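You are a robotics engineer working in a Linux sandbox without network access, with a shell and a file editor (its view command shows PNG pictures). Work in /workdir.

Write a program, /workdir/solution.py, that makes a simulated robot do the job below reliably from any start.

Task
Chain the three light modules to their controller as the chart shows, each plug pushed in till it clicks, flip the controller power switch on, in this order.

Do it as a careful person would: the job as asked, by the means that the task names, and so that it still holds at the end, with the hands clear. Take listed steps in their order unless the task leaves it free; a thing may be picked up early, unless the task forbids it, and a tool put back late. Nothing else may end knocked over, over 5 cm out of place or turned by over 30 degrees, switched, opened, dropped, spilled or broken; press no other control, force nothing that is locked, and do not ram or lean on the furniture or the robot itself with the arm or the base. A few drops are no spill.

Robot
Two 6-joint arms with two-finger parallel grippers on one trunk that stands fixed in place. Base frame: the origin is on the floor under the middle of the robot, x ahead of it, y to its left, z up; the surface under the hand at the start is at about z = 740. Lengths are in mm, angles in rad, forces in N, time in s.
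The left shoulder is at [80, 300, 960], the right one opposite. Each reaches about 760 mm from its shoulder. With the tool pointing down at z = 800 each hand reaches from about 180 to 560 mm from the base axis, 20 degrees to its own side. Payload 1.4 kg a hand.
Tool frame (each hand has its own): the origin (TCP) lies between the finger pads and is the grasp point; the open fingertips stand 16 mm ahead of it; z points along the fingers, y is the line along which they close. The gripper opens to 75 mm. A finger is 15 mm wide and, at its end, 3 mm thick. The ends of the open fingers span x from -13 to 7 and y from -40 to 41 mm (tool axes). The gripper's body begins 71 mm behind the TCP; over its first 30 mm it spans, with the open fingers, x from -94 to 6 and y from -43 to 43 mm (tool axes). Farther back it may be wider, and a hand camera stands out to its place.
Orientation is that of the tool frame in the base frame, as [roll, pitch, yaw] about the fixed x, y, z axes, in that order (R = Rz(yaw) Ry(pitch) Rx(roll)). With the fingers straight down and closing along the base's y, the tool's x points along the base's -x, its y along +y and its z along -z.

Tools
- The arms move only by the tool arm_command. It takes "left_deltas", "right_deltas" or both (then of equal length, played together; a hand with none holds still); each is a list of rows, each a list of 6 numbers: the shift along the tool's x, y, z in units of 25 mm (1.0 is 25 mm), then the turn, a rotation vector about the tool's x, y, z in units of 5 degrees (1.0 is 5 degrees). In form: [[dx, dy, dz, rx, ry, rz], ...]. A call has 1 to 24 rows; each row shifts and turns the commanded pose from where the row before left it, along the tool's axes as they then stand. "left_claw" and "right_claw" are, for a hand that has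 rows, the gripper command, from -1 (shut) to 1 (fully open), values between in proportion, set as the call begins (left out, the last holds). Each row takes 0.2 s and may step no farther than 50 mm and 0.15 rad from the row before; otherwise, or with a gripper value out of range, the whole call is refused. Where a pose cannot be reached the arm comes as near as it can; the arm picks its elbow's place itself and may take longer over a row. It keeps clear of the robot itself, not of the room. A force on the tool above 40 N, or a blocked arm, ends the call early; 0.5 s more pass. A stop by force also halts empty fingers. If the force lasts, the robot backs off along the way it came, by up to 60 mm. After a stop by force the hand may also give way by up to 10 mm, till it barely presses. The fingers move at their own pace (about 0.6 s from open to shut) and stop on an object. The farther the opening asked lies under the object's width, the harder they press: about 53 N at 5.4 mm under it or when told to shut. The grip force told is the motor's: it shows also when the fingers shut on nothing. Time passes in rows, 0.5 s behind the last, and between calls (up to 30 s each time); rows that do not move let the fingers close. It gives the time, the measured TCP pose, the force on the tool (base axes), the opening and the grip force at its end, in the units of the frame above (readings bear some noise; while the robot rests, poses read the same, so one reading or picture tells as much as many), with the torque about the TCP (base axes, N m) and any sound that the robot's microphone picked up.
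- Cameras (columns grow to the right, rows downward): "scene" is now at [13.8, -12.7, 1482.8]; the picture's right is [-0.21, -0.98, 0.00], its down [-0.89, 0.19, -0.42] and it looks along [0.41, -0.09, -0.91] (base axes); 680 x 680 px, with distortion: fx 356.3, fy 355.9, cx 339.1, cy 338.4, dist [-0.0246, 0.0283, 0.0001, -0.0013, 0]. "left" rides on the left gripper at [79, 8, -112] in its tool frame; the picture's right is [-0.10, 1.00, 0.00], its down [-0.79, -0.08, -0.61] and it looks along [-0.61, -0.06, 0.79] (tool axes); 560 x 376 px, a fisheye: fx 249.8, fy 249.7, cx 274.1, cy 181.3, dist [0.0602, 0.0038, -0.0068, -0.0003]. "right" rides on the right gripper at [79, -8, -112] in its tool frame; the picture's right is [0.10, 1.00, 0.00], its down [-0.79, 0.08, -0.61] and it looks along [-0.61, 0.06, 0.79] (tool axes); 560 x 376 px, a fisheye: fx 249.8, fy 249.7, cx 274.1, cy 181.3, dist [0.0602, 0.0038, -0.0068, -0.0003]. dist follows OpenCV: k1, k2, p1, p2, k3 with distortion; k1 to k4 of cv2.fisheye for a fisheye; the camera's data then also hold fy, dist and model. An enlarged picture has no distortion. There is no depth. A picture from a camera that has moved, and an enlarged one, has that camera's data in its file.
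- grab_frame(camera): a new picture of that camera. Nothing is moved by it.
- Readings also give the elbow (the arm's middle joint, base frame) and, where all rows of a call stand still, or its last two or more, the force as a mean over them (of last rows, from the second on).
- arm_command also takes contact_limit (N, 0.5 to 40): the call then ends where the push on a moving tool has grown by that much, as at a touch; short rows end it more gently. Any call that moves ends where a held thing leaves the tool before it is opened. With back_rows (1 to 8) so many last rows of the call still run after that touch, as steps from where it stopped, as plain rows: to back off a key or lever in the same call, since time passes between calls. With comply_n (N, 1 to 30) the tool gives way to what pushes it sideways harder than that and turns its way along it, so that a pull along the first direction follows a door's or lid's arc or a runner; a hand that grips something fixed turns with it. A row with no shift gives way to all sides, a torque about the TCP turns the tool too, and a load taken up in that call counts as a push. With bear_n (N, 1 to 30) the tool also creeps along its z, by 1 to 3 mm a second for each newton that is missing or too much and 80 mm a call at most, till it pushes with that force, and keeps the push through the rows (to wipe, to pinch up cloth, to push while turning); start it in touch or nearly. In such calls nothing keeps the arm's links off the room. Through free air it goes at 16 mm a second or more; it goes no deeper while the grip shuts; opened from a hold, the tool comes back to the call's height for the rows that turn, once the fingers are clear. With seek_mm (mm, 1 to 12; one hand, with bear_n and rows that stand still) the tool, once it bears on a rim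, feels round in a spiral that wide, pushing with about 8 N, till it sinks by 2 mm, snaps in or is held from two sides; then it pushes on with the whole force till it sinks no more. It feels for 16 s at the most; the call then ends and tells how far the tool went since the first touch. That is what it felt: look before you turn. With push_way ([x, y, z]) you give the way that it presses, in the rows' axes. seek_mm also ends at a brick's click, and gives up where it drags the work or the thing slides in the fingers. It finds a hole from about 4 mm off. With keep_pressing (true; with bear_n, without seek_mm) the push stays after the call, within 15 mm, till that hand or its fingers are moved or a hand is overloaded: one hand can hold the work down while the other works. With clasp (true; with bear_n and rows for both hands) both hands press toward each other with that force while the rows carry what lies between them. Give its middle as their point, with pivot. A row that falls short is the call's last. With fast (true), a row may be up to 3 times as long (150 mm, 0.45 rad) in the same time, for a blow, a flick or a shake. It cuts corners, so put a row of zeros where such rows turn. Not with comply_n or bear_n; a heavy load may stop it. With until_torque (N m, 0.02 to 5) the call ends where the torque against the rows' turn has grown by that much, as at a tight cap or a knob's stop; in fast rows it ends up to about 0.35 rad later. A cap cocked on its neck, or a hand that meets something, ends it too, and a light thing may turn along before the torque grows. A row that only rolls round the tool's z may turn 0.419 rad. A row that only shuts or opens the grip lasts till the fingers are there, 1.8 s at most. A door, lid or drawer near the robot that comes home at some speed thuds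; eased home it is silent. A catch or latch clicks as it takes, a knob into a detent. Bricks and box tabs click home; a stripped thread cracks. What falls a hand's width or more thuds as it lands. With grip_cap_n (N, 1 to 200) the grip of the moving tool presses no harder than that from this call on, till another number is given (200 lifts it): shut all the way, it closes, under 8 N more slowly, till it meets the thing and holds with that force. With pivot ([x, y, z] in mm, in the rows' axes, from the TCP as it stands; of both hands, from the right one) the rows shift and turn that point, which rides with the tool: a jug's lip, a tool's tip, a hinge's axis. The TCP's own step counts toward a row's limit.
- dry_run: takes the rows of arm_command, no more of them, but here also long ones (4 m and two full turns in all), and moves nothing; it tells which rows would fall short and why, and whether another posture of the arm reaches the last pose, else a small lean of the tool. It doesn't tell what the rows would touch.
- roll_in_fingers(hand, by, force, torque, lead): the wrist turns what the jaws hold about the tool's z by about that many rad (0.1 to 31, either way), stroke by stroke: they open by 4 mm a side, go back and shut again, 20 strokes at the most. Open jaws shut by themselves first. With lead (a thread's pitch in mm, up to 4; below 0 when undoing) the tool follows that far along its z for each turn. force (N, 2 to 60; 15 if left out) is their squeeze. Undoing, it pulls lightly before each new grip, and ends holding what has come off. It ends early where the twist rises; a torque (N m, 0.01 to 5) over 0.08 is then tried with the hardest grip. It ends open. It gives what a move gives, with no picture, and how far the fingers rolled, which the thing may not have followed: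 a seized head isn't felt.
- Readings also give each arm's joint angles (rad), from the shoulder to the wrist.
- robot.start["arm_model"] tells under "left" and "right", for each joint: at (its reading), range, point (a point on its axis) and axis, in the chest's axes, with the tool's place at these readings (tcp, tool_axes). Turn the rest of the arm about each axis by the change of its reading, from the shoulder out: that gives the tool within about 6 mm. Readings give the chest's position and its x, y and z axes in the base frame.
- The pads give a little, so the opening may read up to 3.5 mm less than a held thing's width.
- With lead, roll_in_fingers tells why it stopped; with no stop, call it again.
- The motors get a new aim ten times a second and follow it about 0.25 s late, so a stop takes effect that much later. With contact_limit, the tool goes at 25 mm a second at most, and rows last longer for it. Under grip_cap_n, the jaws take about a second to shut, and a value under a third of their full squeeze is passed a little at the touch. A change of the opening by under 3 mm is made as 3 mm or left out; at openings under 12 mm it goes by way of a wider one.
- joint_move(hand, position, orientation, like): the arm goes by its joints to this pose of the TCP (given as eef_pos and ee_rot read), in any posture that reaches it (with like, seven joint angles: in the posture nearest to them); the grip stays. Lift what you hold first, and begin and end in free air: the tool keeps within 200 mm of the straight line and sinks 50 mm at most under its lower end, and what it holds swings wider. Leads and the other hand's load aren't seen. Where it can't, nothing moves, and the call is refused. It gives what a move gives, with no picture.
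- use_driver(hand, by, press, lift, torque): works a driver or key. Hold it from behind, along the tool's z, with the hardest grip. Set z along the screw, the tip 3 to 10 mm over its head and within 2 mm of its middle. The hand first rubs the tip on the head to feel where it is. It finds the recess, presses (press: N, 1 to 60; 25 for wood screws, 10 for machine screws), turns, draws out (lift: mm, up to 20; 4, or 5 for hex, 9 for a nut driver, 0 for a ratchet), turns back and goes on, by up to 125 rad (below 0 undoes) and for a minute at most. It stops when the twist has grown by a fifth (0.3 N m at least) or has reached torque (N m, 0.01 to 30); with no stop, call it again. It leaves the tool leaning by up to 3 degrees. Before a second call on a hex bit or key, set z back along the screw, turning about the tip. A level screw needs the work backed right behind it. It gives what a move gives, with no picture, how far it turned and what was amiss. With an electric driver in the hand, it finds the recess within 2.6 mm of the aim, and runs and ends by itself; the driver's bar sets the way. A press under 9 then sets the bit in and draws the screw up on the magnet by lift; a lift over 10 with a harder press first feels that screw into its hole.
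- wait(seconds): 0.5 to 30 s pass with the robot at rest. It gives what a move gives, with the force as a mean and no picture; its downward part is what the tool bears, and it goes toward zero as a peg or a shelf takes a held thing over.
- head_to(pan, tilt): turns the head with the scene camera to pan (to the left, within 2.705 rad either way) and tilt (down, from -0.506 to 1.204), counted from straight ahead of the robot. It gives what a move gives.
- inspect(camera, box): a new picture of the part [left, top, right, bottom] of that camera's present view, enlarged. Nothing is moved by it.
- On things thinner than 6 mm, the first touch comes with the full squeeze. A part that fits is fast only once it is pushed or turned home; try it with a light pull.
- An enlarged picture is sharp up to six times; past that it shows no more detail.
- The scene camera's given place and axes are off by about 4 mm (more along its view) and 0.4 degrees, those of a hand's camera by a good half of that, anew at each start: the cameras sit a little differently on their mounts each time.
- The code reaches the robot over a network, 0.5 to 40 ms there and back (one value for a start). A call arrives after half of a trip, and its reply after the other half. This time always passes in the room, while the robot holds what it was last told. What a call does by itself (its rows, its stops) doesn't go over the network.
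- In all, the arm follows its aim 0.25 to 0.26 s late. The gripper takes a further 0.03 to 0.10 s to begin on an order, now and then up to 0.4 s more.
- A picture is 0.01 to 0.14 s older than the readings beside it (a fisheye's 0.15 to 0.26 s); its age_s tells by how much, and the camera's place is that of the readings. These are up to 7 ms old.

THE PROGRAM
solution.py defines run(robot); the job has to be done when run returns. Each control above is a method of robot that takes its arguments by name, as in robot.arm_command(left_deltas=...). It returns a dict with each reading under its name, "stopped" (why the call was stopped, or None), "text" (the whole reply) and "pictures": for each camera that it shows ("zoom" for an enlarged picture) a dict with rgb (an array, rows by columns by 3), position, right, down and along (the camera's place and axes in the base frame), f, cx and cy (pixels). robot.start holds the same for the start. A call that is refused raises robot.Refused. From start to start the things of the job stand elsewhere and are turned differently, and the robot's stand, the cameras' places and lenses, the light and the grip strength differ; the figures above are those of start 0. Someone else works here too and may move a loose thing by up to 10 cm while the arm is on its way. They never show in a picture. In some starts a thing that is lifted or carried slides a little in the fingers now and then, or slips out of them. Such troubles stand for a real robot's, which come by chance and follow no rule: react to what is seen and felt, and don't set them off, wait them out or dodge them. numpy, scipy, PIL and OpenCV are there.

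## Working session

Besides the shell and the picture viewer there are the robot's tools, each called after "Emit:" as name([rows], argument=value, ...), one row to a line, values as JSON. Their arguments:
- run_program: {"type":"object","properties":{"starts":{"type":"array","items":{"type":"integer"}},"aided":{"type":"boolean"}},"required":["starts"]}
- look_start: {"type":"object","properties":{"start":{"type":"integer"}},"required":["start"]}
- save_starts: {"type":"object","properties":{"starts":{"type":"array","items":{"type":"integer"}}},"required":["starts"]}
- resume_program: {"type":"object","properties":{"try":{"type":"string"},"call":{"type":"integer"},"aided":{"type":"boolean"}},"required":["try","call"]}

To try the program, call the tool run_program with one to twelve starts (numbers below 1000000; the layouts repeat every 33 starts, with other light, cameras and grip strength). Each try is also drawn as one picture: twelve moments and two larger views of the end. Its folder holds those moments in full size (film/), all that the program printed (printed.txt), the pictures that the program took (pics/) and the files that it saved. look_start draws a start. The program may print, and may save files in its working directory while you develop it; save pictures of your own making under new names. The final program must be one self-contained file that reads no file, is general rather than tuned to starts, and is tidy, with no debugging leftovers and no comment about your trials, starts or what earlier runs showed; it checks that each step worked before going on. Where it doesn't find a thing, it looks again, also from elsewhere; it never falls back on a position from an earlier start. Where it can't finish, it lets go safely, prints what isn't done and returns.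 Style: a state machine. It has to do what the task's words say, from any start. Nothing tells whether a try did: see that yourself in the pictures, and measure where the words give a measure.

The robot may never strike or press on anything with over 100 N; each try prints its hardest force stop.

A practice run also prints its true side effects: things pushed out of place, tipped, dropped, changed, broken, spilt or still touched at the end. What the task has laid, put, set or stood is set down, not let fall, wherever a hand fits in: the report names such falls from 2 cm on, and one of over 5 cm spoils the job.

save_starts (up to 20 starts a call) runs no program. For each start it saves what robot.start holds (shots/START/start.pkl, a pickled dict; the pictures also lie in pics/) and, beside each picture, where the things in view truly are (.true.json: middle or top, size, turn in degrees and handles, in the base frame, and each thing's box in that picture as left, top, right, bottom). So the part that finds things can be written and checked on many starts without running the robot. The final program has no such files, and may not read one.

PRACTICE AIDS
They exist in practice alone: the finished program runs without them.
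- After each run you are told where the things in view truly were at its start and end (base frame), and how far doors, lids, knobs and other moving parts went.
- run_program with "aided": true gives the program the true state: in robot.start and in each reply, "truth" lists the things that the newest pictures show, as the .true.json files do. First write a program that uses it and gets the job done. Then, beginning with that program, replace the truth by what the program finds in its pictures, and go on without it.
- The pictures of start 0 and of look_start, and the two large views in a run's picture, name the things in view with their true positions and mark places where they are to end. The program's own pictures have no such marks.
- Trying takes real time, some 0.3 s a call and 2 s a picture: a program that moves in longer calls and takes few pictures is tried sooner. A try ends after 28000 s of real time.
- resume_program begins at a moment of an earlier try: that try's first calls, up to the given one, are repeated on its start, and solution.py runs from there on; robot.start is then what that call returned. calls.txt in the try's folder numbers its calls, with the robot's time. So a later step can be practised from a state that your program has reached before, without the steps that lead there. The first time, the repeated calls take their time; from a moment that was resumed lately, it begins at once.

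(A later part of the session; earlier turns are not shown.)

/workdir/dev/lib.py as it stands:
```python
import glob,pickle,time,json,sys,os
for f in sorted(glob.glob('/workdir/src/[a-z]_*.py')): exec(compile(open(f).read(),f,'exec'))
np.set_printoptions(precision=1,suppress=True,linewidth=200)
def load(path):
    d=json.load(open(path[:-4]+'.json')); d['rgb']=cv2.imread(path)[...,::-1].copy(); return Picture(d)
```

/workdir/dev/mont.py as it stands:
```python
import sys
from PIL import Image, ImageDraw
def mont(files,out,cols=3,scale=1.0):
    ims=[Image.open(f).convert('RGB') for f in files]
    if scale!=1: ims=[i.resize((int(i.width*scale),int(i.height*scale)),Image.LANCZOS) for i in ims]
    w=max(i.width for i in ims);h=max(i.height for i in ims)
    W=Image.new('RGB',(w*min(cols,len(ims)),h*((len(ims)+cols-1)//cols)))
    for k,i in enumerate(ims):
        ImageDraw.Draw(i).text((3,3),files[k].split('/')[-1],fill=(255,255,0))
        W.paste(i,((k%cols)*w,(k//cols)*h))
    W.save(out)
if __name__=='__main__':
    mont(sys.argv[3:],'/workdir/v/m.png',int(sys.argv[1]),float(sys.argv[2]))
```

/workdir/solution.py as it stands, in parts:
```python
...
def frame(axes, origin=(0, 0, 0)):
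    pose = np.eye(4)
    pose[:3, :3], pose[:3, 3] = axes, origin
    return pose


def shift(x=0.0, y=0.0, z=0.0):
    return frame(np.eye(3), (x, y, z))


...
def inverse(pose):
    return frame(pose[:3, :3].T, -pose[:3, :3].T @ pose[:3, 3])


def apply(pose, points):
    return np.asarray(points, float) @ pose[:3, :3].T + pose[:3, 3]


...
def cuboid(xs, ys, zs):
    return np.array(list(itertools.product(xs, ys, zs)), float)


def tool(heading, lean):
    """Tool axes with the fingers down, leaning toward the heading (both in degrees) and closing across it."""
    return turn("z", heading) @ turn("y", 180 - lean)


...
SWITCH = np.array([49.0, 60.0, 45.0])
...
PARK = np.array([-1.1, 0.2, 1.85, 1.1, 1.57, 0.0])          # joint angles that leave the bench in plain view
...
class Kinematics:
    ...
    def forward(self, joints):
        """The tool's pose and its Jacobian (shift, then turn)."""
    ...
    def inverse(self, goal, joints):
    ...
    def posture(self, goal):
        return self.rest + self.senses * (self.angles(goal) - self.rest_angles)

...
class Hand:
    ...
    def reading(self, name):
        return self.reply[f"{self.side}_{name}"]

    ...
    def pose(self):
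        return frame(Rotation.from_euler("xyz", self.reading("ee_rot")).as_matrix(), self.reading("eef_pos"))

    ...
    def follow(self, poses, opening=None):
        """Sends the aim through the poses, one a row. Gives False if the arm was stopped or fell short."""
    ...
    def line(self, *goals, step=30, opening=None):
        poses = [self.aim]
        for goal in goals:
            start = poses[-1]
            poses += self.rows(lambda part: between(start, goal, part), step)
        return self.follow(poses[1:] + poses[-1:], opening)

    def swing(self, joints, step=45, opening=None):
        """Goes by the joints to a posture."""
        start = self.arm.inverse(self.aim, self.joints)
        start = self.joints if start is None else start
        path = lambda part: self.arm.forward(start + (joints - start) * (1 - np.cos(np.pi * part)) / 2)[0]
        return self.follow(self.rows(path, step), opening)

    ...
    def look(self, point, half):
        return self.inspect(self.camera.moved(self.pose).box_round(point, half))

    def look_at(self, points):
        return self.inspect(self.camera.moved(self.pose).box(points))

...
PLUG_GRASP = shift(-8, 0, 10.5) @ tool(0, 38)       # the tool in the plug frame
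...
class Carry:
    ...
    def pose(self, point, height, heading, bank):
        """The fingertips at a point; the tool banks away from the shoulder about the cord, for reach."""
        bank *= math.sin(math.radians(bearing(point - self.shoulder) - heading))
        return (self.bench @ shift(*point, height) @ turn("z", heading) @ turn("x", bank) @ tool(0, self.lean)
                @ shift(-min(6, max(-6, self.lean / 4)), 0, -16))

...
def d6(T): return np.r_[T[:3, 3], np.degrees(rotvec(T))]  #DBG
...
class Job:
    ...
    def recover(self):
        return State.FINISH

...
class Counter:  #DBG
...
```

Emit:
run_program(starts=[0,19,30], aided=true)

```text
start 0: the program ran to its end; ended at 115 s after 106 calls; force stops 0; side effects: wj blue lead a is still touched; picture: runs/018_start0/film.png
truly, at the start (base frame, mm): yellow patch lead middle [371.0, -136.0, 743.0]; yellow plug middle [326.0, -40.0, 747.0], turned -3.0 degrees; yellow plug middle [426.0, -45.0, 747.0], turned -3.0 degrees; blue patch lead middle [409.0, -346.0, 743.0]; blue plug middle [426.0, -451.0, 747.0], turned 161.0 degrees; blue plug middle [331.0, -418.0, 747.0], turned 161.0 degrees; red patch lead middle [336.0, 43.0, 743.0]; red plug middle [335.0, 149.0, 747.0], turned -27.0 degrees; red plug middle [423.0, 103.0, 747.0], turned -27.0 degrees; controller power switch middle [555.0, 220.0, 819.0], turned to -7.0 degrees (shut -7.0, open 7.0); wiring chart middle [758.0, -177.0, 873.0], turned -87.0 degrees
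truly, at the end (base frame, mm): yellow patch lead middle [348.0, -557.0, 743.0]; yellow plug middle [444.0, -524.0, 747.0], turned -99.0 degrees; yellow plug middle [437.0, -583.0, 747.0], turned -73.0 degrees; blue patch lead middle [364.0, -82.0, 755.0]; blue plug middle [470.0, -47.0, 778.0], turned -89.0 degrees; blue plug middle [443.0, -132.0, 747.0], turned -90.0 degrees; red patch lead middle [335.0, 43.0, 743.0]; red plug middle [335.0, 149.0, 747.0], turned -28.0 degrees; red plug middle [424.0, 103.0, 747.0], turned -27.0 degrees; controller power switch middle [555.0, 220.0, 819.0], turned to -7.0 degrees (shut -7.0, open 7.0); wiring chart middle [758.0, -177.0, 873.0], turned -87.0 degrees
truly, parts that move: controller power switch turns from -7 (shut) to 7 (open) degrees: -7 at the start, -7 to -7 on the way, -7 at the end

start 19: the program ran to its end; ended at 253 s after 235 calls; force stops 0; side effects: wj blue lead a is still touched; picture: runs/018_start19/film.png
truly, at the start (base frame, mm): yellow patch lead middle [400.0, -184.0, 743.0]; yellow plug middle [372.0, -81.0, 747.0], turned -13.0 degrees; yellow plug middle [470.0, -104.0, 747.0], turned -13.0 degrees; blue patch lead middle [444.0, -332.0, 743.0]; blue plug middle [465.0, -436.0, 747.0], turned 163.0 degrees; blue plug middle [369.0, -407.0, 747.0], turned 163.0 degrees; red patch lead middle [352.0, 158.0, 743.0]; red plug middle [342.0, 263.0, 747.0], turned -22.0 degrees; red plug middle [434.0, 225.0, 747.0], turned -22.0 degrees; controller power switch middle [555.0, 220.0, 819.0], turned to -7.0 degrees (shut -7.0, open 7.0); wiring chart middle [804.0, -148.0, 873.0], turned -75.0 degrees
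truly, at the end (base frame, mm): yellow patch lead middle [401.0, 102.0, 760.0]; yellow plug middle [492.0, 160.0, 775.0], turned -90.0 degrees; yellow plug middle [492.0, 45.0, 776.0], turned -90.0 degrees; blue patch lead middle [368.0, -79.0, 753.0]; blue plug middle [475.0, -44.0, 779.0], turned -90.0 degrees; blue plug middle [447.0, -130.0, 747.0], turned -89.0 degrees; red patch lead middle [347.0, -540.0, 743.0]; red plug middle [437.0, -484.0, 747.0], turned -88.0 degrees; red plug middle [442.0, -587.0, 747.0], turned -86.0 degrees; controller power switch middle [555.0, 220.0, 819.0], turned to -7.0 degrees (shut -7.0, open 7.0); wiring chart middle [804.0, -148.0, 873.0], turned -75.0 degrees
truly, parts that move: controller power switch turns from -7 (shut) to 7 (open) degrees: -7 at the start, -7 to -7 on the way, -7 at the end

start 30: the program ran to its end; ended at 118 s after 111 calls; force stops 0; side effects: wj yellow lead a is still touched; picture: runs/018_start30/film.png
truly, at the start (base frame, mm): yellow patch lead middle [408.0, -200.0, 743.0]; yellow plug middle [334.0, -123.0, 747.0], turned 16.0 degrees; yellow plug middle [430.0, -96.0, 747.0], turned 16.0 degrees; blue patch lead middle [424.0, -447.0, 743.0]; blue plug middle [425.0, -553.0, 747.0], turned 152.0 degrees; blue plug middle [336.0, -506.0, 747.0], turned 152.0 degrees; red patch lead middle [405.0, 133.0, 743.0]; red plug middle [375.0, 234.0, 747.0], turned -11.0 degrees; red plug middle [473.0, 215.0, 747.0], turned -11.0 degrees; controller power switch middle [555.0, 120.0, 819.0], turned to -7.0 degrees (shut -7.0, open 7.0)
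truly, at the end (base frame, mm): yellow patch lead middle [400.0, 2.0, 762.0]; yellow plug middle [490.0, 60.0, 776.0], turned -91.0 degrees; yellow plug middle [492.0, -55.0, 776.0], turned -90.0 degrees; blue patch lead middle [424.0, -447.0, 743.0]; blue plug middle [425.0, -553.0, 747.0], turned 152.0 degrees; blue plug middle [336.0, -506.0, 747.0], turned 152.0 degrees; red patch lead middle [405.0, 133.0, 743.0]; red plug middle [375.0, 234.0, 747.0], turned -11.0 degrees; red plug middle [473.0, 215.0, 747.0], turned -11.0 degrees; wiring chart middle [762.0, -237.0, 873.0], turned -92.0 degrees
truly, parts that move: controller power switch turns from -7 (shut) to 7 (open) degrees: -7 at the start, -7 to -7 on the way, -7 at the end
```

```bash
cd /workdir; for s in 19 30; do echo == $s; cut -c1-200 runs/018_start$s/printed.txt | grep -v '^ *$'; done
```

```text
== 19
ORIENT 0
SURVEY 8
   [('y', [[-133, -245, 76], [-36, -268, 76]]), ('b', [[-135, -564, -106], [-39, -592, -106]]), ('r', [[-164, 101, 66], [-71, 63, 66]])]
PINCH 11
   red right at [-176.3  -50.1] facing 65 hang 190 lean 12 bank 25 cost 7 -> [ -25. -685.] 0
   cord [ -4. -11.] 1.0 | #15 t18 op24.2 lag[1.8 0.4 7.2]  
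   down [-181.9  -59.5   13.8] | #17 t21 op24.6 lag[ 1.2  1.6 14.5]  
   shut | #18 t22 op3.1 lag[-2.5 -5.1 14.4]  
CARRY 19
   up | #20 t27 op3.1 lag[-2.  -0.7 -9.7]  
   laid | #27 t42 op3.1 lag[ 2.6 -0.8  4.3]  
SURVEY 29
   [('y', [[-133, -245, 76], [-36, -268, 76]]), ('b', [[-135, -564, -106], [-39, -592, -106]]), ('r', [[-70, -644, 0], [-66, -747, 2]])]
PINCH 33
   yellow right at [-119.2 -395.4] facing 77 hang 190 lean 12 bank 25 cost 52 -> [-43.  -57.5] 30
   cord [-10.  -5.] 0.99 | #36 t53 op24.2 lag[1.4 0.8 5.9]  
   down [-119.8 -400.9   11.3] | #38 t56 op24.2 lag[ 2.4  4.5 10.5]  
   shut | #39 t57 op3.1 lag[ 0.7 -1.4 10. ]  
CARRY 40
   up | #41 t61 op2.7 lag[-1.5  0.  -7. ]  
   laid | #47 t73 op3.1 lag[ 1.9 -1.   5.7]  
SURVEY 49
   [('y', [[-105, -22, 32], [-82, -76, 56]]), ('b', [[-137, -570, -108], [-39, -595, -110]]), ('r', [[-70, -644, 0], [-66, -747, 2]])]
PICK 53
   yellow left to -115
   plug [ 0.6  2.6 -1.9  2.6 -1.3 -0.9] 0.99 | #56 t88 op34.3 lag[ 1.  -3.7  6.4]  
   plug [-2.5  1.2 -1.2  2.8 -1.  -1.1] 0.93 | #58 t89 op34.3 lag[-0.8  0.2  4.3]  
   miss [-0.4  2.7 -1.2] 0.84 | #60 t91 op33.9 lag[-2.1  0.8  4. ]  
ALIGN 61
   tip [-38.8   3.1   2.4  -1.3   1.7   3. ] [np.float64(0.71)] 0.72 H [-7.7 -0.2  9.  -0.7  0.5 -1.2] | #64 t95 op15.2 lag[-3.4  0.8 -6.4]  
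   tip [-22.4  -1.5   9.6  -1.4  -0.5  -1.1] [np.float64(0.71)] 0.55 H [-6.3 -0.3  8.5 -0.2  0.  -0.2] | #67 t97 op15.2 lag[-3.7  0.6  2. ]  
   tip [-13.4  -2.8   0.2  -1.   -1.7  -0.6] [np.float64(0.67)] 0.38 H [-6.5 -0.4  8.1 -0.2 -0.2 -0. ] | #70 t99 op15.2 lag[-2.4 -2.3  2.4]  
   tip [-2.8 -0.3  0.6  0.5  1.1 -0.1] [np.float64(0.7)] 0.58 H [-6.6 -0.7  8.6 -0.   0.2 -0.2] | #73 t101 op15.2 lag[-1.9 -2.6  3.1]  
   tip [ 1.6  0.2 -0.5  0.2  0.6 -0.5] [np.float64(0.75)] 0.61 H [-6.3 -0.5  8.7 -0.1  0.1  0.1] | #76 t102 op15.2 lag[-3.7 -2.2  3.3]  
PUSH 76
   push 18 | #77 t106 op15.2 lag[-0.3 -0.3 -0. ]  
   tip [ 8.1 -0.1 -0.  -0.8  0.1  0.5] [np.float64(0.77)] 0.57 H [-6.2 -0.5  8.6 -0.  -0.1 -0.1] | #79 t106 op15.2 lag[-0.3 -0.3 -0. ]  
   push 25 | #80 t110 op15.2 lag[ 2.6 -1.4  0.1]  heard: snap
   tip [11.2 -0.9 -1.2 -1.5 -2.2  0.6] [np.float64(0.78)] 0.34 H [-6.4 -0.2  8.7 -0.3 -0.2 -0.3] | #82 t110 op15.2 lag[ 2.6 -1.4  0.1]  heard: snap
RELEASE 82
SURVEY 85
   [('y', [[-95, -1, 28]]), ('b', [[-137, -570, -108], [-39, -595, -110]]), ('r', [[-70, -644, 0], [-66, -747, 2]])]
PICK 89
   yellow left to 0
   plug [-0.8  2.3 -4.8  3.1 -0.6 -1.8] 1.0 | #92 t126 op33.9 lag[ 1.9 -1.7  4.5]  
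   plug [-1.9 -0.2 -3.9  3.   0.  -1.9] 0.95 | #94 t127 op33.9 lag[ 2.2 -2.2  4.7]  
   miss [-0.7  3.4 -1.1] 0.95 | #96 t129 op33.9 lag[ 0.8 -0.3  4.3]  
ALIGN 97
   tip [-39.3   2.7   3.4  -1.6   1.    1.9] [np.float64(0.73)] 0.79 H [-8.6 -0.4  9.1  0.1 -0.1 -0.1] | #100 t133 op15.2 lag[-3.4  1.  -6.8]  
   tip [-16.5  -2.6   6.6  -1.   -1.2  -0.3] [np.float64(0.7)] 0.67 H [-9.3 -0.2  9.  -0.1  0.3 -0.6] | #103 t135 op15.2 lag[-4.3  0.3 -0. ]  
   tip [-6.8 -2.8  2.1 -0.3 -0.1 -0.8] [np.float64(0.73)] 0.67 H [-8.8 -0.5  9.2 -0.1 -0.   0. ] | #106 t137 op15.2 lag[-2.4 -1.7  2. ]  
   tip [-5.4 -1.  -0.2 -0.2  0.6 -0.7] [np.float64(0.72)] 0.67 H [-7.7 -0.5  8.6  0.1 -0.2 -0. ] | #109 t138 op15.2 lag[-2.6 -2.3  1.5]  
   tip [ 3.1  0.1 -0.2 -0.3  0.   0. ] [np.float64(0.76)] 0.63 H [-8.2 -0.2  8.6  0.3 -0.4 -0.1] | #112 t140 op15.2 lag[-2.5 -2.2  1.5]  
PUSH 112
   push 18 | #113 t143 op15.2 lag[-4.5 -0.3  1.2]  
   tip [3.2 0.3 0.7 0.2 0.4 0.2] [np.float64(0.72)] 0.67 H [-8.3 -0.6  8.7 -0.1 -0.3 -0. ] | #115 t143 op15.2 lag[-4.5 -0.3  1.2]  
   push 25 | #116 t147 op15.2 lag[-5.3  0.5  0.4]  
   tip [ 4.6 -0.5 -0.2  0.1  0.8 -0.3] [np.float64(0.72)] 0.65 H [-7.9 -0.4  8.5  0.  -0.4 -0.1] | #118 t147 op15.2 lag[-5.3  0.5  0.4]  
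   push 32 | #119 t150 op15.2 lag[0. 0. 0.] stopped in row 10 (left hand): the arm was blocked; the commanded pose is now the measured one 
   tip [-6.7  5.5  4.8  0.1  2.8  0.3] [np.float64(0.72)] 0.64 H [-9.6 -0.2  8.7 -0.  -0.3 -0.1] | #121 t150 op15.2 lag[0. 0. 0.] stopped in row 10 (left hand): the arm was blocked; the commanded pose
ALIGN 121
   tip [-11.1  -1.6  17.   -3.2  -4.7   1.6] [np.float64(0.76)] 0.65 H [-8.5 -0.4  8.8 -0.1 -0.3 -0.3] | #124 t152 op15.2 lag[19.7 -4.   3.9]  
   tip [-26.3   4.3  -1.9  -0.6   0.9   1.6] [np.float64(0.75)] 0.84 H [-8.4 -0.4  8.8  0.1 -0.5 -0. ] | #127 t154 op15.2 lag[15.6 -2.6 -0.7]  
   tip [-18.7   1.5  -2.2   0.6  -0.2  -0.2] [np.float64(0.74)] 0.77 H [-8.2 -0.5  8.9 -0.  -0.3  0. ] | #130 t156 op15.2 lag[14.3 -1.6 -1.6]  
   tip [-5.3 -4.8  2.8  0.  -0.7 -1. ] [np.float64(0.75)] 0.68 H [-8.3 -0.3  8.9 -0.1 -0.5 -0.1] | #133 t158 op15.2 lag[15.5 -2.2  1.4]  
   tip [-8.4 -0.7  1.8  0.5 -0.9 -0. ] [np.float64(0.7)] 0.7 H [-8.5 -0.3  8.8 -0.1 -0.1 -0.2] | #136 t159 op15.2 lag[16.6 -3.8  2.1]  
   tip [-1.1  1.2 -0.2 -0.4  0.4  0.4] [np.float64(0.74)] 0.7 H [-8.2 -0.6  8.9  0.1 -0.3  0. ] | #139 t161 op15.2 lag[15.3 -3.   1.8]  
   tip [ 1.   0.6 -1.5 -0.2  0.4  0.2] [np.float64(0.74)] 0.7 H [-8.1 -0.3  8.9  0.1 -0.1 -0.1] | #142 t162 op15.2 lag[13.7 -3.1  0.8]  
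PUSH 142
   push 18 | #143 t166 op15.2 lag[ 0.4  0.1 -0.1]  
   tip [11.1 -1.8 -1.1  0.2 -0.2 -0.7] [np.float64(0.75)] 0.63 H [-8.1 -0.3  8.8 -0.  -0.4 -0.1] | #145 t166 op15.2 lag[ 0.4  0.1 -0.1]  
   push 25 | #146 t168 op15.2 lag[0. 0. 0.] stopped in row 10 (left hand): the arm was blocked; the commanded pose is now the measured one heard: snap
   tip [16.  -2.  -0.6 -0.2 -1.1 -0.6] [np.float64(0.77)] 0.59 H [-8.3 -0.3  8.7  0.  -0.3 -0.2] | #148 t168 op15.2 lag[0. 0. 0.] stopped in row 10 (left hand): the arm was blocked; the commanded pose
RELEASE 148
SURVEY 151
   [('b', [[-137, -570, -108], [-38, -595, -110]]), ('r', [[-70, -644, 0], [-65, -748, 2]])]
PINCH 155
   blue right at [ -46.2 -447. ] facing -92 hang 190 lean 36 bank 0 cost 60 -> [ -25. -260.] 0
   cord [-14.  -7.] 0.84 | #158 t183 op24.2 lag[ 3.8 -2.9 -0.3]  
   down [ -51.6 -453.7    6. ] | #160 t186 op23.8 lag[ 1.  -1.2  1. ]  
   shut | #161 t187 op2.3 lag[ 0.8 -3.2  1. ]  
CARRY 162
   up | #163 t192 op2.0 lag[ -0.5  -3.1 -13.9]  
   laid | #169 t202 op2.0 lag[ 1.7 -1.7 -0.8]  
SURVEY 171
   [('b', [[-54, -229, -8], [-75, -283, 16]]), ('r', [[-70, -644, 0], [-66, -747, 2]])]
PICK 176
   blue right to -205
   plug [ -2.3 -12.5 -10.6  -3.    2.5   2.9] 0.99 | #179 t219 op33.9 lag[ 3.5 -1.1 -1.7]  
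   plug [  0.6 -11.3 -10.5  -2.9   2.7   2.6] 0.96 | #181 t221 op33.9 lag[ 3.1  0.6 -0.3]  
   miss [-3.9 -4.5 -0.3] 0.97 | #183 t222 op33.9 lag[-0.8 -2.5  0.7]  
   miss [-4.2 -4.6 -0.2] 0.97 | #185 t224 op33.5 lag[-4.9 -6.4  1.8]  
   miss [-3.8 -4.3  0. ] 0.98 | #187 t225 op33.5 lag[ -9.3 -10.1   2.9]  
   miss [-3.9 -4.   0.2] 0.98 | #189 t226 op33.5 lag[-13.4 -13.7   4.1]  
ALIGN 190
   tip [-34.   -2.1   3.3   3.4  -6.5  -0.2] [np.float64(0.8)] 0.35 H [-7.3  0.2 10.  -0.2 -0.2 -0.3] | #193 t230 op15.2 lag[  0.   -5.5 -13.1]  
   tip [-13.6  12.4   9.5   0.    3.5  -2.6] [np.float64(0.8)] 0.45 H [-7.   0.3  9.7 -0.1 -0.2  0.2] | #196 t232 op15.2 lag[ 1.5  0.1 -3.4]  
   tip [-20.8  -3.1 -11.   -0.9   2.   -0.2] [np.float64(0.84)] 0.59 H [-7.6  0.3  9.8 -0.1 -0.2  0.2] | #199 t234 op15.2 lag[ -3.7  -2.1 -14.3]  
   tip [-12.4  -1.5  -3.4  -0.2   0.8   0.7] [np.float64(0.8)] 0.49 H [-7.2 -0.1 10.  -0.1 -0.3  0.3] | #202 t236 op15.2 lag[ -5.1  -3.9 -16.8]  
   tip [-6.5  2.6  4.2  0.3 -1.   0.1] [np.float64(0.8)] 0.42 H [-7.   0.1  9.7 -0.1 -0.3  0.2] | #205 t238 op15.2 lag[ -4.   -1.8 -13.2]  
   tip [-3.1 -0.9  6.1  0.2 -1.3 -0.4] [np.float64(0.8)] 0.46 H [-7.2  0.1 10.1 -0.1 -0.2  0.1] | #208 t239 op15.2 lag[-1.7 -2.6 -7.6]  
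   tip [-7.  -1.   5.3  0.2 -2.1  0.2] [np.float64(0.81)] 0.43 H [-7.1 -0.1  9.9 -0.2 -0.2 -0.1] | #211 t241 op15.2 lag[ 0.8 -2.2 -3.2]  
   tip [-3.6  0.8 -0.9 -0.3  2.   0.5] [np.float64(0.8)] 0.51 H [-7.1 -0.1  9.5 -0.1 -0.4 -0.1] | #214 t242 op15.2 lag[ 1.3 -2.3 -3.7]  
   tip [ 0.1  2.4 -0.2  0.4  0.5  0.1] [np.float64(0.83)] 0.46 H [-7.1  0.   9.9 -0.2 -0.3 -0. ] | #217 t243 op15.2 lag[-0.6 -0.4 -3.1]  
   tip [-2.7 -1.8 -4.9 -0.1  0.9  0.1] [np.float64(0.81)] 0.48 H [-7.1  0.4 10.  -0.1 -0.3 -0.1] | #220 t245 op15.2 lag[ 0.3 -1.  -7.4]  
   tip [-5.8 -6.4 -8.2 -0.7  0.6 -0.4] [np.float64(0.83)] 0.57 H [-7.3  0.   9.9 -0.2 -0.2  0.1] | #223 t246 op15.2 lag[  0.1  -6.  -15.4]  
   tip [-10.3   1.6   0.8   0.2  -0.1  -0.3] [np.float64(0.8)] 0.47 H [-7.   0.2  9.8 -0.2 -0.3  0.2] | #226 t248 op15.2 lag[  0.5  -4.1 -14.9]  
   tip [-6.5  4.5  4.3  0.4 -0.4  0.4] [np.float64(0.79)] 0.45 H [-7.3  0.1 10.  -0.1 -0.4 -0. ] | #229 t250 op15.2 lag[ -3.8  -2.4 -10.9]  
   tip [-3.9  1.   4.4  0.1 -0.5  0.4] [np.float64(0.79)] 0.49 H [-7.3  0.3  9.7 -0.1 -0.3  0.1] | #232 t251 op15.2 lag[-2.  -1.2 -7.1]  
   tip [-5.   0.7  4.6  0.1 -1.3 -0.5] [np.float64(0.8)] 0.48 H [-7.3  0.3  9.8 -0.1 -0.3  0.2] | #235 t252 op15.2 lag[ 0.2 -0.1 -3.1]  
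align: the plug did not find its socket
RECOVER 235
FINISH 235
Not done: 2 of the blue lead's plugs.
Not done: 2 of the red lead's plugs.
Not done: the controller is not switched on.
== 30
ORIENT 0
SURVEY 8
   [('y', [[-73, -160, 104], [-169, -187, 104]]), ('b', [[-167, -564, -116], [-78, -610, -116]]), ('r', [[-130, 172, 78], [-32, 151, 78]])]
PINCH 11
   yellow right at [ -84.  -310.4] facing 103 hang 190 lean 24 bank 25 cost 72 -> [-43.  -57.5] 30
   cord [13.  4.] 1.0 | #14 t14 op23.6 lag[ 3.4 -1.1  6.1]  
   down [ -85.9 -310.3   19.2] | #16 t17 op23.6 lag[ 2.6 -2.  19.6]  
   shut | #17 t19 op2.2 lag[ 0.7  5.3 18.8]  
CARRY 18
   up | #19 t23 op1.8 lag[-1.   0.8 -9.4]  
   laid | #25 t33 op1.6 lag[1.5 1.7 4.2]  
SURVEY 27
   [('y', [[-105, -41, 30], [-58, -105, 44]]), ('b', [[-167, -564, -116], [-78, -610, -116]]), ('r', [[-130, 172, 78], [-32, 151, 78]])]
PICK 31
   yellow right to -115
   plug [ 6.2  8.4  7.2  2.5 -2.1  1.4] 0.99 | #34 t48 op33.8 lag[4.2 0.3 7.9]  
   plug [ 4.2  6.8  7.5  2.6 -1.5  1.5] 0.96 | #36 t49 op33.8 lag[5.2 0.7 8.5]  
   miss [-0.3  3.  -1.5] 0.86 | #38 t50 op33.8 lag[4.1 1.1 7.3]  
ALIGN 39
   tip [-35.  -10.8  -3.3  -3.4   2.3   1.3] [np.float64(0.8)] 0.66 H [-7.4  2.   9.3  0.   0.2  0.3] | #42 t54 op15.0 lag[-1.7 -1.8 -3.9]  
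   tip [-21.7   0.    6.8  -0.8  -0.7  -0.4] [np.float64(0.81)] 0.64 H [-7.5  1.9  8.9  0.1  0.1  0.4] | #45 t57 op15.0 lag[-3.1 -2.5  2.2]  
   tip [-13.5   1.1   0.5   0.3  -0.5  -1. ] [np.float64(0.79)] 0.69 H [-7.1  1.6  9.3  0.1  0.   0.6] | #48 t58 op15.0 lag[-3.2 -2.2  2.8]  
   tip [-2.6  3.6  0.9  0.8 -1.   0.4] [np.float64(0.82)] 0.67 H [-7.7  2.   9.1 -0.   0.1 -0.1] | #51 t60 op15.0 lag[-1.4  1.   3.6]  
   tip [-5.5  0.3 -1.  -0.1  0.7  0.1] [np.float64(0.79)] 0.71 H [-7.3  2.1  9.1  0.1 -0.   0.5] | #54 t62 op15.0 lag[-0.6  1.3  3.1]  
   tip [ 2.  -0.1 -0.5  0.1  0.1 -0.1] [np.float64(0.81)] 0.71 H [-7.6  2.1  9.2  0.1  0.1  0.4] | #57 t63 op15.0 lag[-1.6  1.5  3. ]  
PUSH 57
   push 18 | #58 t67 op15.0 lag[-1.9  1.6 -0. ]  
   tip [ 6.7 -0.1  0.4  0.4 -0.5 -0.1] [np.float64(0.77)] 0.53 H [-7.4  2.2  8.7  0.1  0.1  0.8] | #60 t67 op15.0 lag[-1.9  1.6 -0. ]  
   push 25 | #61 t70 op15.0 lag[ 2.7 -0.4 -0.1]  heard: snap
   tip [12.7 -0.4  0.   0.3 -0.3 -0.4] [np.float64(0.79)] 0.6 H [-7.2  2.2  9.   0.1 -0.   0.4] | #63 t70 op15.0 lag[ 2.7 -0.4 -0.1]  heard: snap
RELEASE 63
SURVEY 66
   [('y', [[-86, -5, 22]]), ('b', [[-167, -564, -116], [-78, -610, -116]]), ('r', [[-130, 172, 78], [-32, 151, 78]])]
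PICK 70
   yellow left to 0
   plug [ 3.1 13.1 -7.8  2.1  2.8  2.2] 1.0 | #73 t88 op34.5 lag[ 1.7 -1.8  5.7]  
   plug [ 5.8 13.2 -7.   2.1  3.1  2.6] 0.98 | #75 t89 op34.5 lag[ 1.3 -0.9  6.7]  
   miss [-2.8  1.2  1.6] 0.99 | #77 t91 op34.4 lag[-0.4 -1.2  9.3]  
   miss [-2.7  1.1  1.3] 0.97 | #79 t92 op34.2 lag[-3.2 -1.2 12. ]  
   miss [-2.8  1.1  1.5] 0.99 | #81 t93 op34.0 lag[-5.8 -1.2 14.5]  
   miss [-3.   0.9  1.7] 0.97 | #83 t94 op34.0 lag[-8.8 -1.5 17.1]  
ALIGN 84
   tip [-35.4 -11.3  10.3   0.1  -2.7  -1. ] [np.float64(0.82)] 0.69 H [-8.8 -0.9 12.1 -0.2  0.4 -0.8] | #87 t98 op15.1 lag[-2.2  1.3 -6.2]  
   tip [-19.3  -0.6   9.   -0.8  -1.4  -0.1] [np.float64(0.79)] 0.71 H [-8.8 -0.7 12.  -0.3  0.6 -0.6] | #90 t100 op15.1 lag[-1.  -0.4  3.3]  
   tip [-12.8   0.5  -0.7   0.2  -0.1   0.2] [np.float64(0.76)] 0.77 H [-9.  -1.  11.9 -0.4  0.5 -0.7] | #93 t102 op15.1 lag[-0.5 -1.3  3.5]  
   tip [-3.3  0.2 -0.3 -0.  -0.   0.1] [np.float64(0.77)] 0.72 H [-8.6 -0.8 11.9 -0.2  0.3 -0.6] | #96 t104 op15.1 lag[ 0.1 -1.2  3.6]  
   tip [ 3.6 -0.9 -0.4  0.1  0.2 -0.3] [np.float64(0.79)] 0.69 H [-9.1 -0.8 12.1 -0.3  0.5 -0.6] | #99 t106 op15.1 lag[-0.5 -1.6  4.2]  
PUSH 99
   push 18 | #100 t109 op15.1 lag[-0.2 -0.4 -0.2]  
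   tip [10.3 -1.  -0.8 -0.3 -0.2 -0.4] [np.float64(0.8)] 0.69 H [-9.  -0.8 11.9 -0.1  0.4 -0.6] | #102 t109 op15.1 lag[-0.2 -0.4 -0.2]  
   push 25 | #103 t113 op15.1 lag[ 2.3 -2.6 -1. ]  
   tip [11.6 -0.9 -0.7 -0.5 -0.6 -0.1] [np.float64(0.79)] 0.67 H [-8.5 -0.9 11.7 -0.2  0.5 -0.7] | #105 t113 op15.1 lag[ 2.3 -2.6 -1. ]  
   push 32 | #106 t116 op15.0 lag[0. 0. 0.] stopped in row 10 (left hand): the arm was blocked; the commanded pose is now the measured one 
   tip [14.2 -1.1 -1.2 -1.5  0.7 -0.6] [np.float64(0.76)] 0.67 H [-8.9 -1.  11.9 -0.3  0.4 -0.5] | #108 t116 op15.0 lag[0. 0. 0.] stopped in row 10 (left hand): the arm was blocked; the commanded pose
   push 38 | #109 t118 op15.1 lag[0. 0. 0.] stopped in row 10 (left hand): the arm was blocked; the commanded pose is now the measured one 
   tip [13.2  0.1 -0.1 -0.5 -1.4 -0.5] [np.float64(0.77)] 0.62 H [-9.  -0.6 11.8 -1.4 -1.3 -0.2] | #111 t118 op15.1 lag[0. 0. 0.] stopped in row 10 (left hand): the arm was blocked; the commanded pose
push: the plug does not click
RECOVER 111
FINISH 111
Not done: 1 of the yellow lead's plugs.
Not done: 2 of the blue lead's plugs.
Not done: 2 of the red lead's plugs.
Not done: the controller is not switched on.
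```

View /workdir/runs/018_start19/top.png

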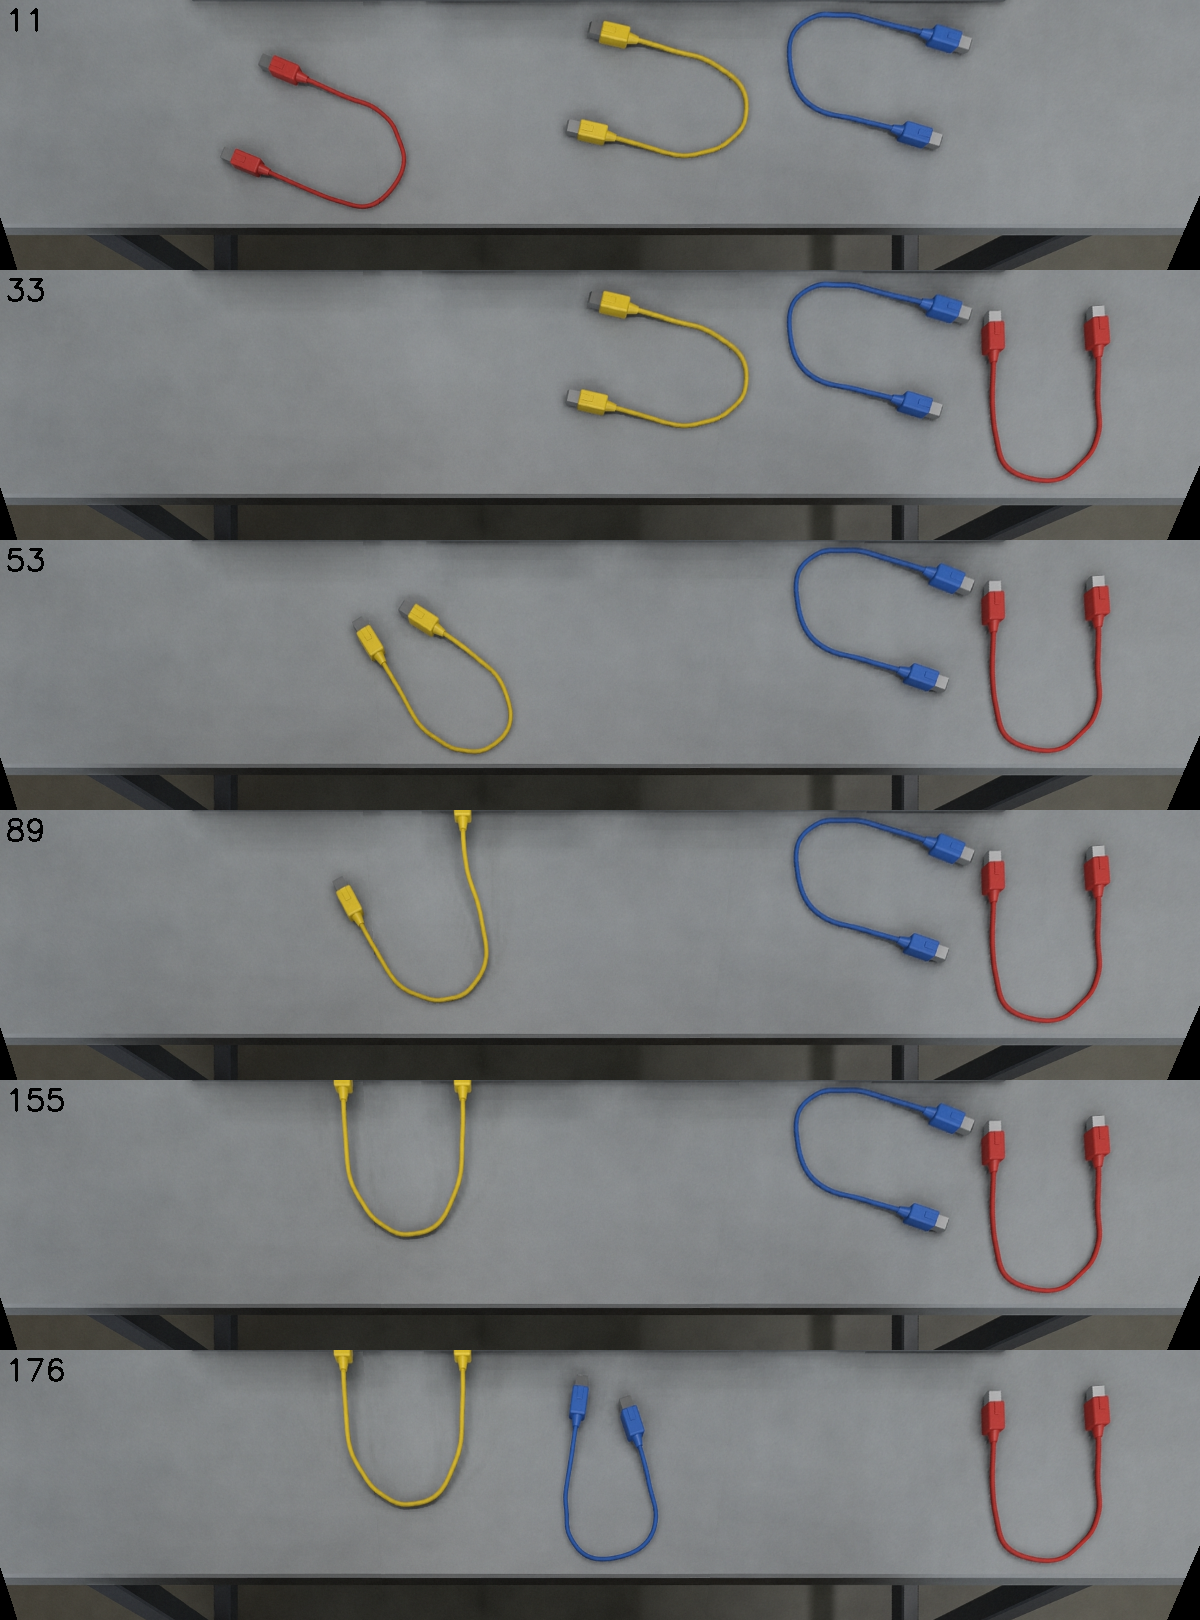

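```bash
cd /workdir && ls runs/018_start19/pics | grep png | sed -n 30,60p | tr '\n' ' '; python3 dev/mont.py 3 0.8 runs/018_start19/pics/{100,101,112,148,193,194}_zoom.png
```

```text
072_zoom.png 076_zoom.png 077_zoom.png 080_zoom.png 081_zoom.png 083_zoom.png 084_zoom.png 086_zoom.png 087_zoom.png 089_zoom.png 090_zoom.png 093_zoom.png 094_zoom.png 096_zoom.png 097_zoom.png 104_zoom.png 105_zoom.png 106_zoom.png 109_zoom.png 112_zoom.png 114_zoom.png 117_zoom.png 118_zoom.png 121_zoom.png 122_zoom.png 124_zoom.png 125_zoom.png 127_zoom.png 128_zoom.png 130_zoom.png 131_zoom.png Traceback (most recent call last):
  File "/workdir/dev/mont.py", line 13, in <module>
    mont(sys.argv[3:],'/workdir/v/m.png',int(sys.argv[1]),float(sys.argv[2]))
    ~~~~^^^^^^^^^^^^^^^^^^^^^^^^^^^^^^^^^^^^^^^^^^^^^^^^^^^^^^^^^^^^^^^^^^^^^
  File "/workdir/dev/mont.py", line 4, in mont
    ims=[Image.open(f).convert('RGB') for f in files]
         ~~~~~~~~~~^^^
    fp = builtins.open(filename, "rb")
FileNotFoundError: [Errno 2] No such file or directory: 'runs/018_start19/pics/100_zoom.png'
```

```bash
cd /workdir && cat > dev/pic.py <<'E'
"""python3 dev/pic.py run cols scale call... -> v/m.png"""
import sys,glob,os
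def files(run):
    calls=[int(l.split()[0]) for l in open(run+'/calls.txt') if 'inspect' in l]
    fs=sorted(glob.glob(run+'/pics/*_zoom.png'),key=lambda f:int(os.path.basename(f).split('_')[0]))
    return dict(zip(calls[len(calls)-len(fs):],fs))
if __name__=='__main__':
    from mont import mont
    run='/workdir/runs/'+sys.argv[1]; F=files(run)
    mont([F[int(c)] for c in sys.argv[4:]],'/workdir/v/m.png',int(sys.argv[2]),float(sys.argv[3]))
E
python3 dev/pic.py 018_start19 3 0.8 99 100 111 147 192 193
```

```text
(no output)
```

View /workdir/v/m.png

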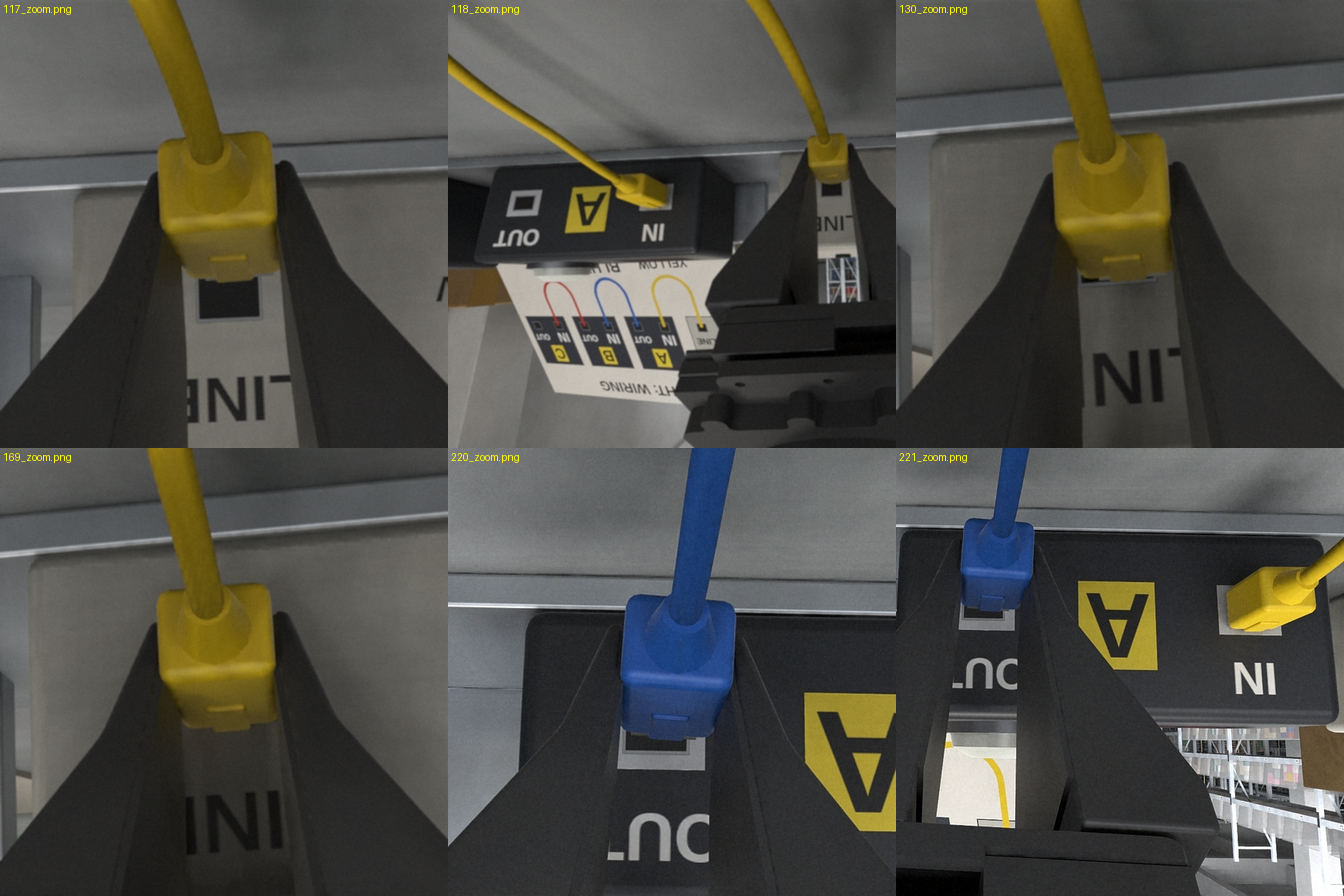

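```bash
cd /workdir
cat > dev/t13.py <<'E'
import pickle
def run(robot):
    robot=Counter(robot); L,R=[Hand(robot,s) for s in ('left','right')]; LOG=[]
    sw=[t for t in robot.start['truth'] if 'switch' in t['name']][0]['centre']; rail=shift(sw[0]-49,sw[1]-60,776)
    def log(h,p,tag): LOG.append(dict(call=robot.calls,tag=tag,pose=h.pose,op=h.reading('opening'))); pickle.dump((rail,LOG),open('log.pkl','wb'))
    R.swing(PARK)
    for y in (0,-160):
        L.line(rail@shift(-80,y,-10)@PLUG_GRASP,opening=75)
        log(L,L.look_at(apply(rail,cuboid([0],(-220,30),(-20,30)))),'wide'); log(L,L.look(apply(rail,[0,y,10]),45 if y==0 else 75),'close')
    L.line(rail@shift(-80,-160,80)@PLUG_GRASP,opening=0)
    S=apply(rail,SWITCH)
    for lean in (20,38):
        for up in (60,25):
            L.line(shift(*S)@shift(-9,0,4+up)@tool(0,lean)@shift(-6.5,0,-16),step=15); log(L,L.look(S,30),'sw')
    L.line(rail@shift(-80,0,100)@PLUG_GRASP,opening=15); L.swing(PARK)
    # repeatability
    G=rail@shift(-27-25,-205,0)@PLUG_GRASP
    R.swing(R.arm.posture(shift(z=100)@G),opening=15); R.line(shift(-20)@G)
    band=np.array([6,17,12,10,9,10])/1000
    rng=np.random.default_rng(0)
    for mode in ('line','joint','joint3','dither'):
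        out=[]
        for i in range(7):
            g=shift(*rng.uniform(-3,3,3))@G; q=R.arm.inverse(g,R.joints); fk=lambda q:R.arm.forward(q)[0]
            if mode=='line': R.line(shift(-20)@g,g,step=5)
            elif mode.startswith('joint'):
                d=q-R.arm.inverse(shift(-15)@g,q); d=np.sign(d)*np.maximum(abs(d),3*band)
                R.line(fk(q-d),fk(q-d),g,step=5 if mode=='joint' else 2)
            else: R.follow([fk(q+band*a) for a in (-2,-2,1.7,1.7,-1.4,-1.4,1.2,1.2,-1,-1,.8,.8,-.6,-.6,0,0)])
            out.append(d6(inverse(shift(*g[:3,3]))@R.pose@frame(g[:3,:3].T)))
        print(mode,'mean',np.mean(out,0),'std',np.std(out,0)); print(np.array(out)[:,:3].T)
    print(' '*3000)
E
cat src/*.py dev/t13.py > solution.py
```

```text
(no output)
```

Emit:
run_program(starts=[19], aided=true)

```text
start 19: the program crashed; ended at 89 s after 42 calls; force stops 0; side effects: none; picture: runs/019_start19/film.png
truly, at the start (base frame, mm): yellow patch lead middle [400.0, -184.0, 743.0]; yellow plug middle [372.0, -81.0, 747.0], turned -13.0 degrees; yellow plug middle [470.0, -104.0, 747.0], turned -13.0 degrees; blue patch lead middle [444.0, -332.0, 743.0]; blue plug middle [465.0, -436.0, 747.0], turned 163.0 degrees; blue plug middle [369.0, -407.0, 747.0], turned 163.0 degrees; red patch lead middle [352.0, 158.0, 743.0]; red plug middle [342.0, 263.0, 747.0], turned -22.0 degrees; red plug middle [434.0, 225.0, 747.0], turned -22.0 degrees; controller power switch middle [555.0, 220.0, 819.0], turned to -7.0 degrees (shut -7.0, open 7.0); wiring chart middle [804.0, -148.0, 873.0], turned -75.0 degrees
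truly, at the end (base frame, mm): yellow patch lead middle [400.0, -184.0, 743.0]; yellow plug middle [372.0, -81.0, 747.0], turned -13.0 degrees; yellow plug middle [470.0, -104.0, 747.0], turned -13.0 degrees; blue patch lead middle [444.0, -332.0, 743.0]; blue plug middle [465.0, -436.0, 747.0], turned 163.0 degrees; red patch lead middle [352.0, 158.0, 743.0]; red plug middle [342.0, 263.0, 747.0], turned -22.0 degrees; red plug middle [434.0, 225.0, 747.0], turned -22.0 degrees; controller power switch middle [555.0, 220.0, 819.0], turned to -7.0 degrees (shut -7.0, open 7.0); wiring chart middle [804.0, -148.0, 873.0], turned -75.0 degrees
truly, parts that move: controller power switch turns from -7 (shut) to 7 (open) degrees: -7 at the start, -7 to -7 on the way, -7 at the end
line mean [ 0.4  1.6  3.5  0.4 -0.7 -0.3] std [1.  0.3 0.7 0.1 0.1 0. ]
[[-0.9  0.4 -0.9 -0.1  1.8  1.5  1.2]
 [ 1.4  1.5  1.2  2.1  1.9  1.4  1.7]
 [ 3.2  4.6  2.5  3.1  4.   4.   3.2]]
joint mean [ 1.2  2.4  4.8  0.5 -0.8 -0.2] std [0.8 0.8 0.4 0.1 0.1 0.1]
[[ 1.   1.2  0.9  2.4  1.6  1.8 -0.2]
 [ 2.   3.1  3.9  2.8  1.2  1.8  1.9]
 [ 4.8  4.7  4.6  5.2  3.9  5.3  5.1]]
joint3 mean [-0.1  1.2  3.7  0.3 -0.7 -0.1] std [0.6 0.6 0.5 0.2 0.1 0.1]
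[[-0.1 -1.1 -0.5  0.4 -0.7  0.4  0.7]
 [ 1.6  0.4  1.9  0.3  1.1  1.5  1.5]
 [ 4.   3.   4.7  3.2  3.4  3.5  4.1]]
Traceback (most recent call last):
  File "solution.py", line 1132, in run
    else: R.follow([fk(q+band*a) for a in (-2,-2,1.7,1.7,-1.4,-1.4,1.2,1.2,-1,-1,.8,.8,-.6,-.6,0,0)])
          ~~~~~~~~^^^^^^^^^^^^^^^^^^^^^^^^^^^^^^^^^^^^^^^^^^^^^^^^^^^^^^^^^^^^^^^^^^^^^^^^^^^^^^^^^^^
  File "solution.py", line 547, in follow
    self.reply = self.robot.arm_command(**{f"{self.side}_deltas": rows}, **claw)
                 ~~~~~~~~~~~~~~~~~~~~~~^^^^^^^^^^^^^^^^^^^^^^^^^^^^^^^^^^^^^^^^^
  File "solution.py", line 1096, in f
    return getattr(s.r, n)(**k)  #DBG
           ~~~~~~~~~~~~~~~^^^^^
Refused: row 3 steps farther than a row can; nothing moved
```

```bash
cd /workdir && grep -v '^ *$' runs/019_start19/printed.txt; grep inspect runs/019_start19/calls.txt | cut -d' ' -f1 | xargs python3 dev/pic.py 019_start19 4 0.7
```

```text
line mean [ 0.4  1.6  3.5  0.4 -0.7 -0.3] std [1.  0.3 0.7 0.1 0.1 0. ]
[[-0.9  0.4 -0.9 -0.1  1.8  1.5  1.2]
 [ 1.4  1.5  1.2  2.1  1.9  1.4  1.7]
 [ 3.2  4.6  2.5  3.1  4.   4.   3.2]]
joint mean [ 1.2  2.4  4.8  0.5 -0.8 -0.2] std [0.8 0.8 0.4 0.1 0.1 0.1]
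[[ 1.   1.2  0.9  2.4  1.6  1.8 -0.2]
 [ 2.   3.1  3.9  2.8  1.2  1.8  1.9]
 [ 4.8  4.7  4.6  5.2  3.9  5.3  5.1]]
joint3 mean [-0.1  1.2  3.7  0.3 -0.7 -0.1] std [0.6 0.6 0.5 0.2 0.1 0.1]
[[-0.1 -1.1 -0.5  0.4 -0.7  0.4  0.7]
 [ 1.6  0.4  1.9  0.3  1.1  1.5  1.5]
 [ 4.   3.   4.7  3.2  3.4  3.5  4.1]]
Traceback (most recent call last):
  File "solution.py", line 1132, in run
    else: R.follow([fk(q+band*a) for a in (-2,-2,1.7,1.7,-1.4,-1.4,1.2,1.2,-1,-1,.8,.8,-.6,-.6,0,0)])
          ~~~~~~~~^^^^^^^^^^^^^^^^^^^^^^^^^^^^^^^^^^^^^^^^^^^^^^^^^^^^^^^^^^^^^^^^^^^^^^^^^^^^^^^^^^^
  File "solution.py", line 547, in follow
    self.reply = self.robot.arm_command(**{f"{self.side}_deltas": rows}, **claw)
                 ~~~~~~~~~~~~~~~~~~~~~~^^^^^^^^^^^^^^^^^^^^^^^^^^^^^^^^^^^^^^^^^
  File "solution.py", line 1096, in f
    return getattr(s.r, n)(**k)  #DBG
           ~~~~~~~~~~~~~~~^^^^^
Refused: row 3 steps farther than a row can; nothing moved
```

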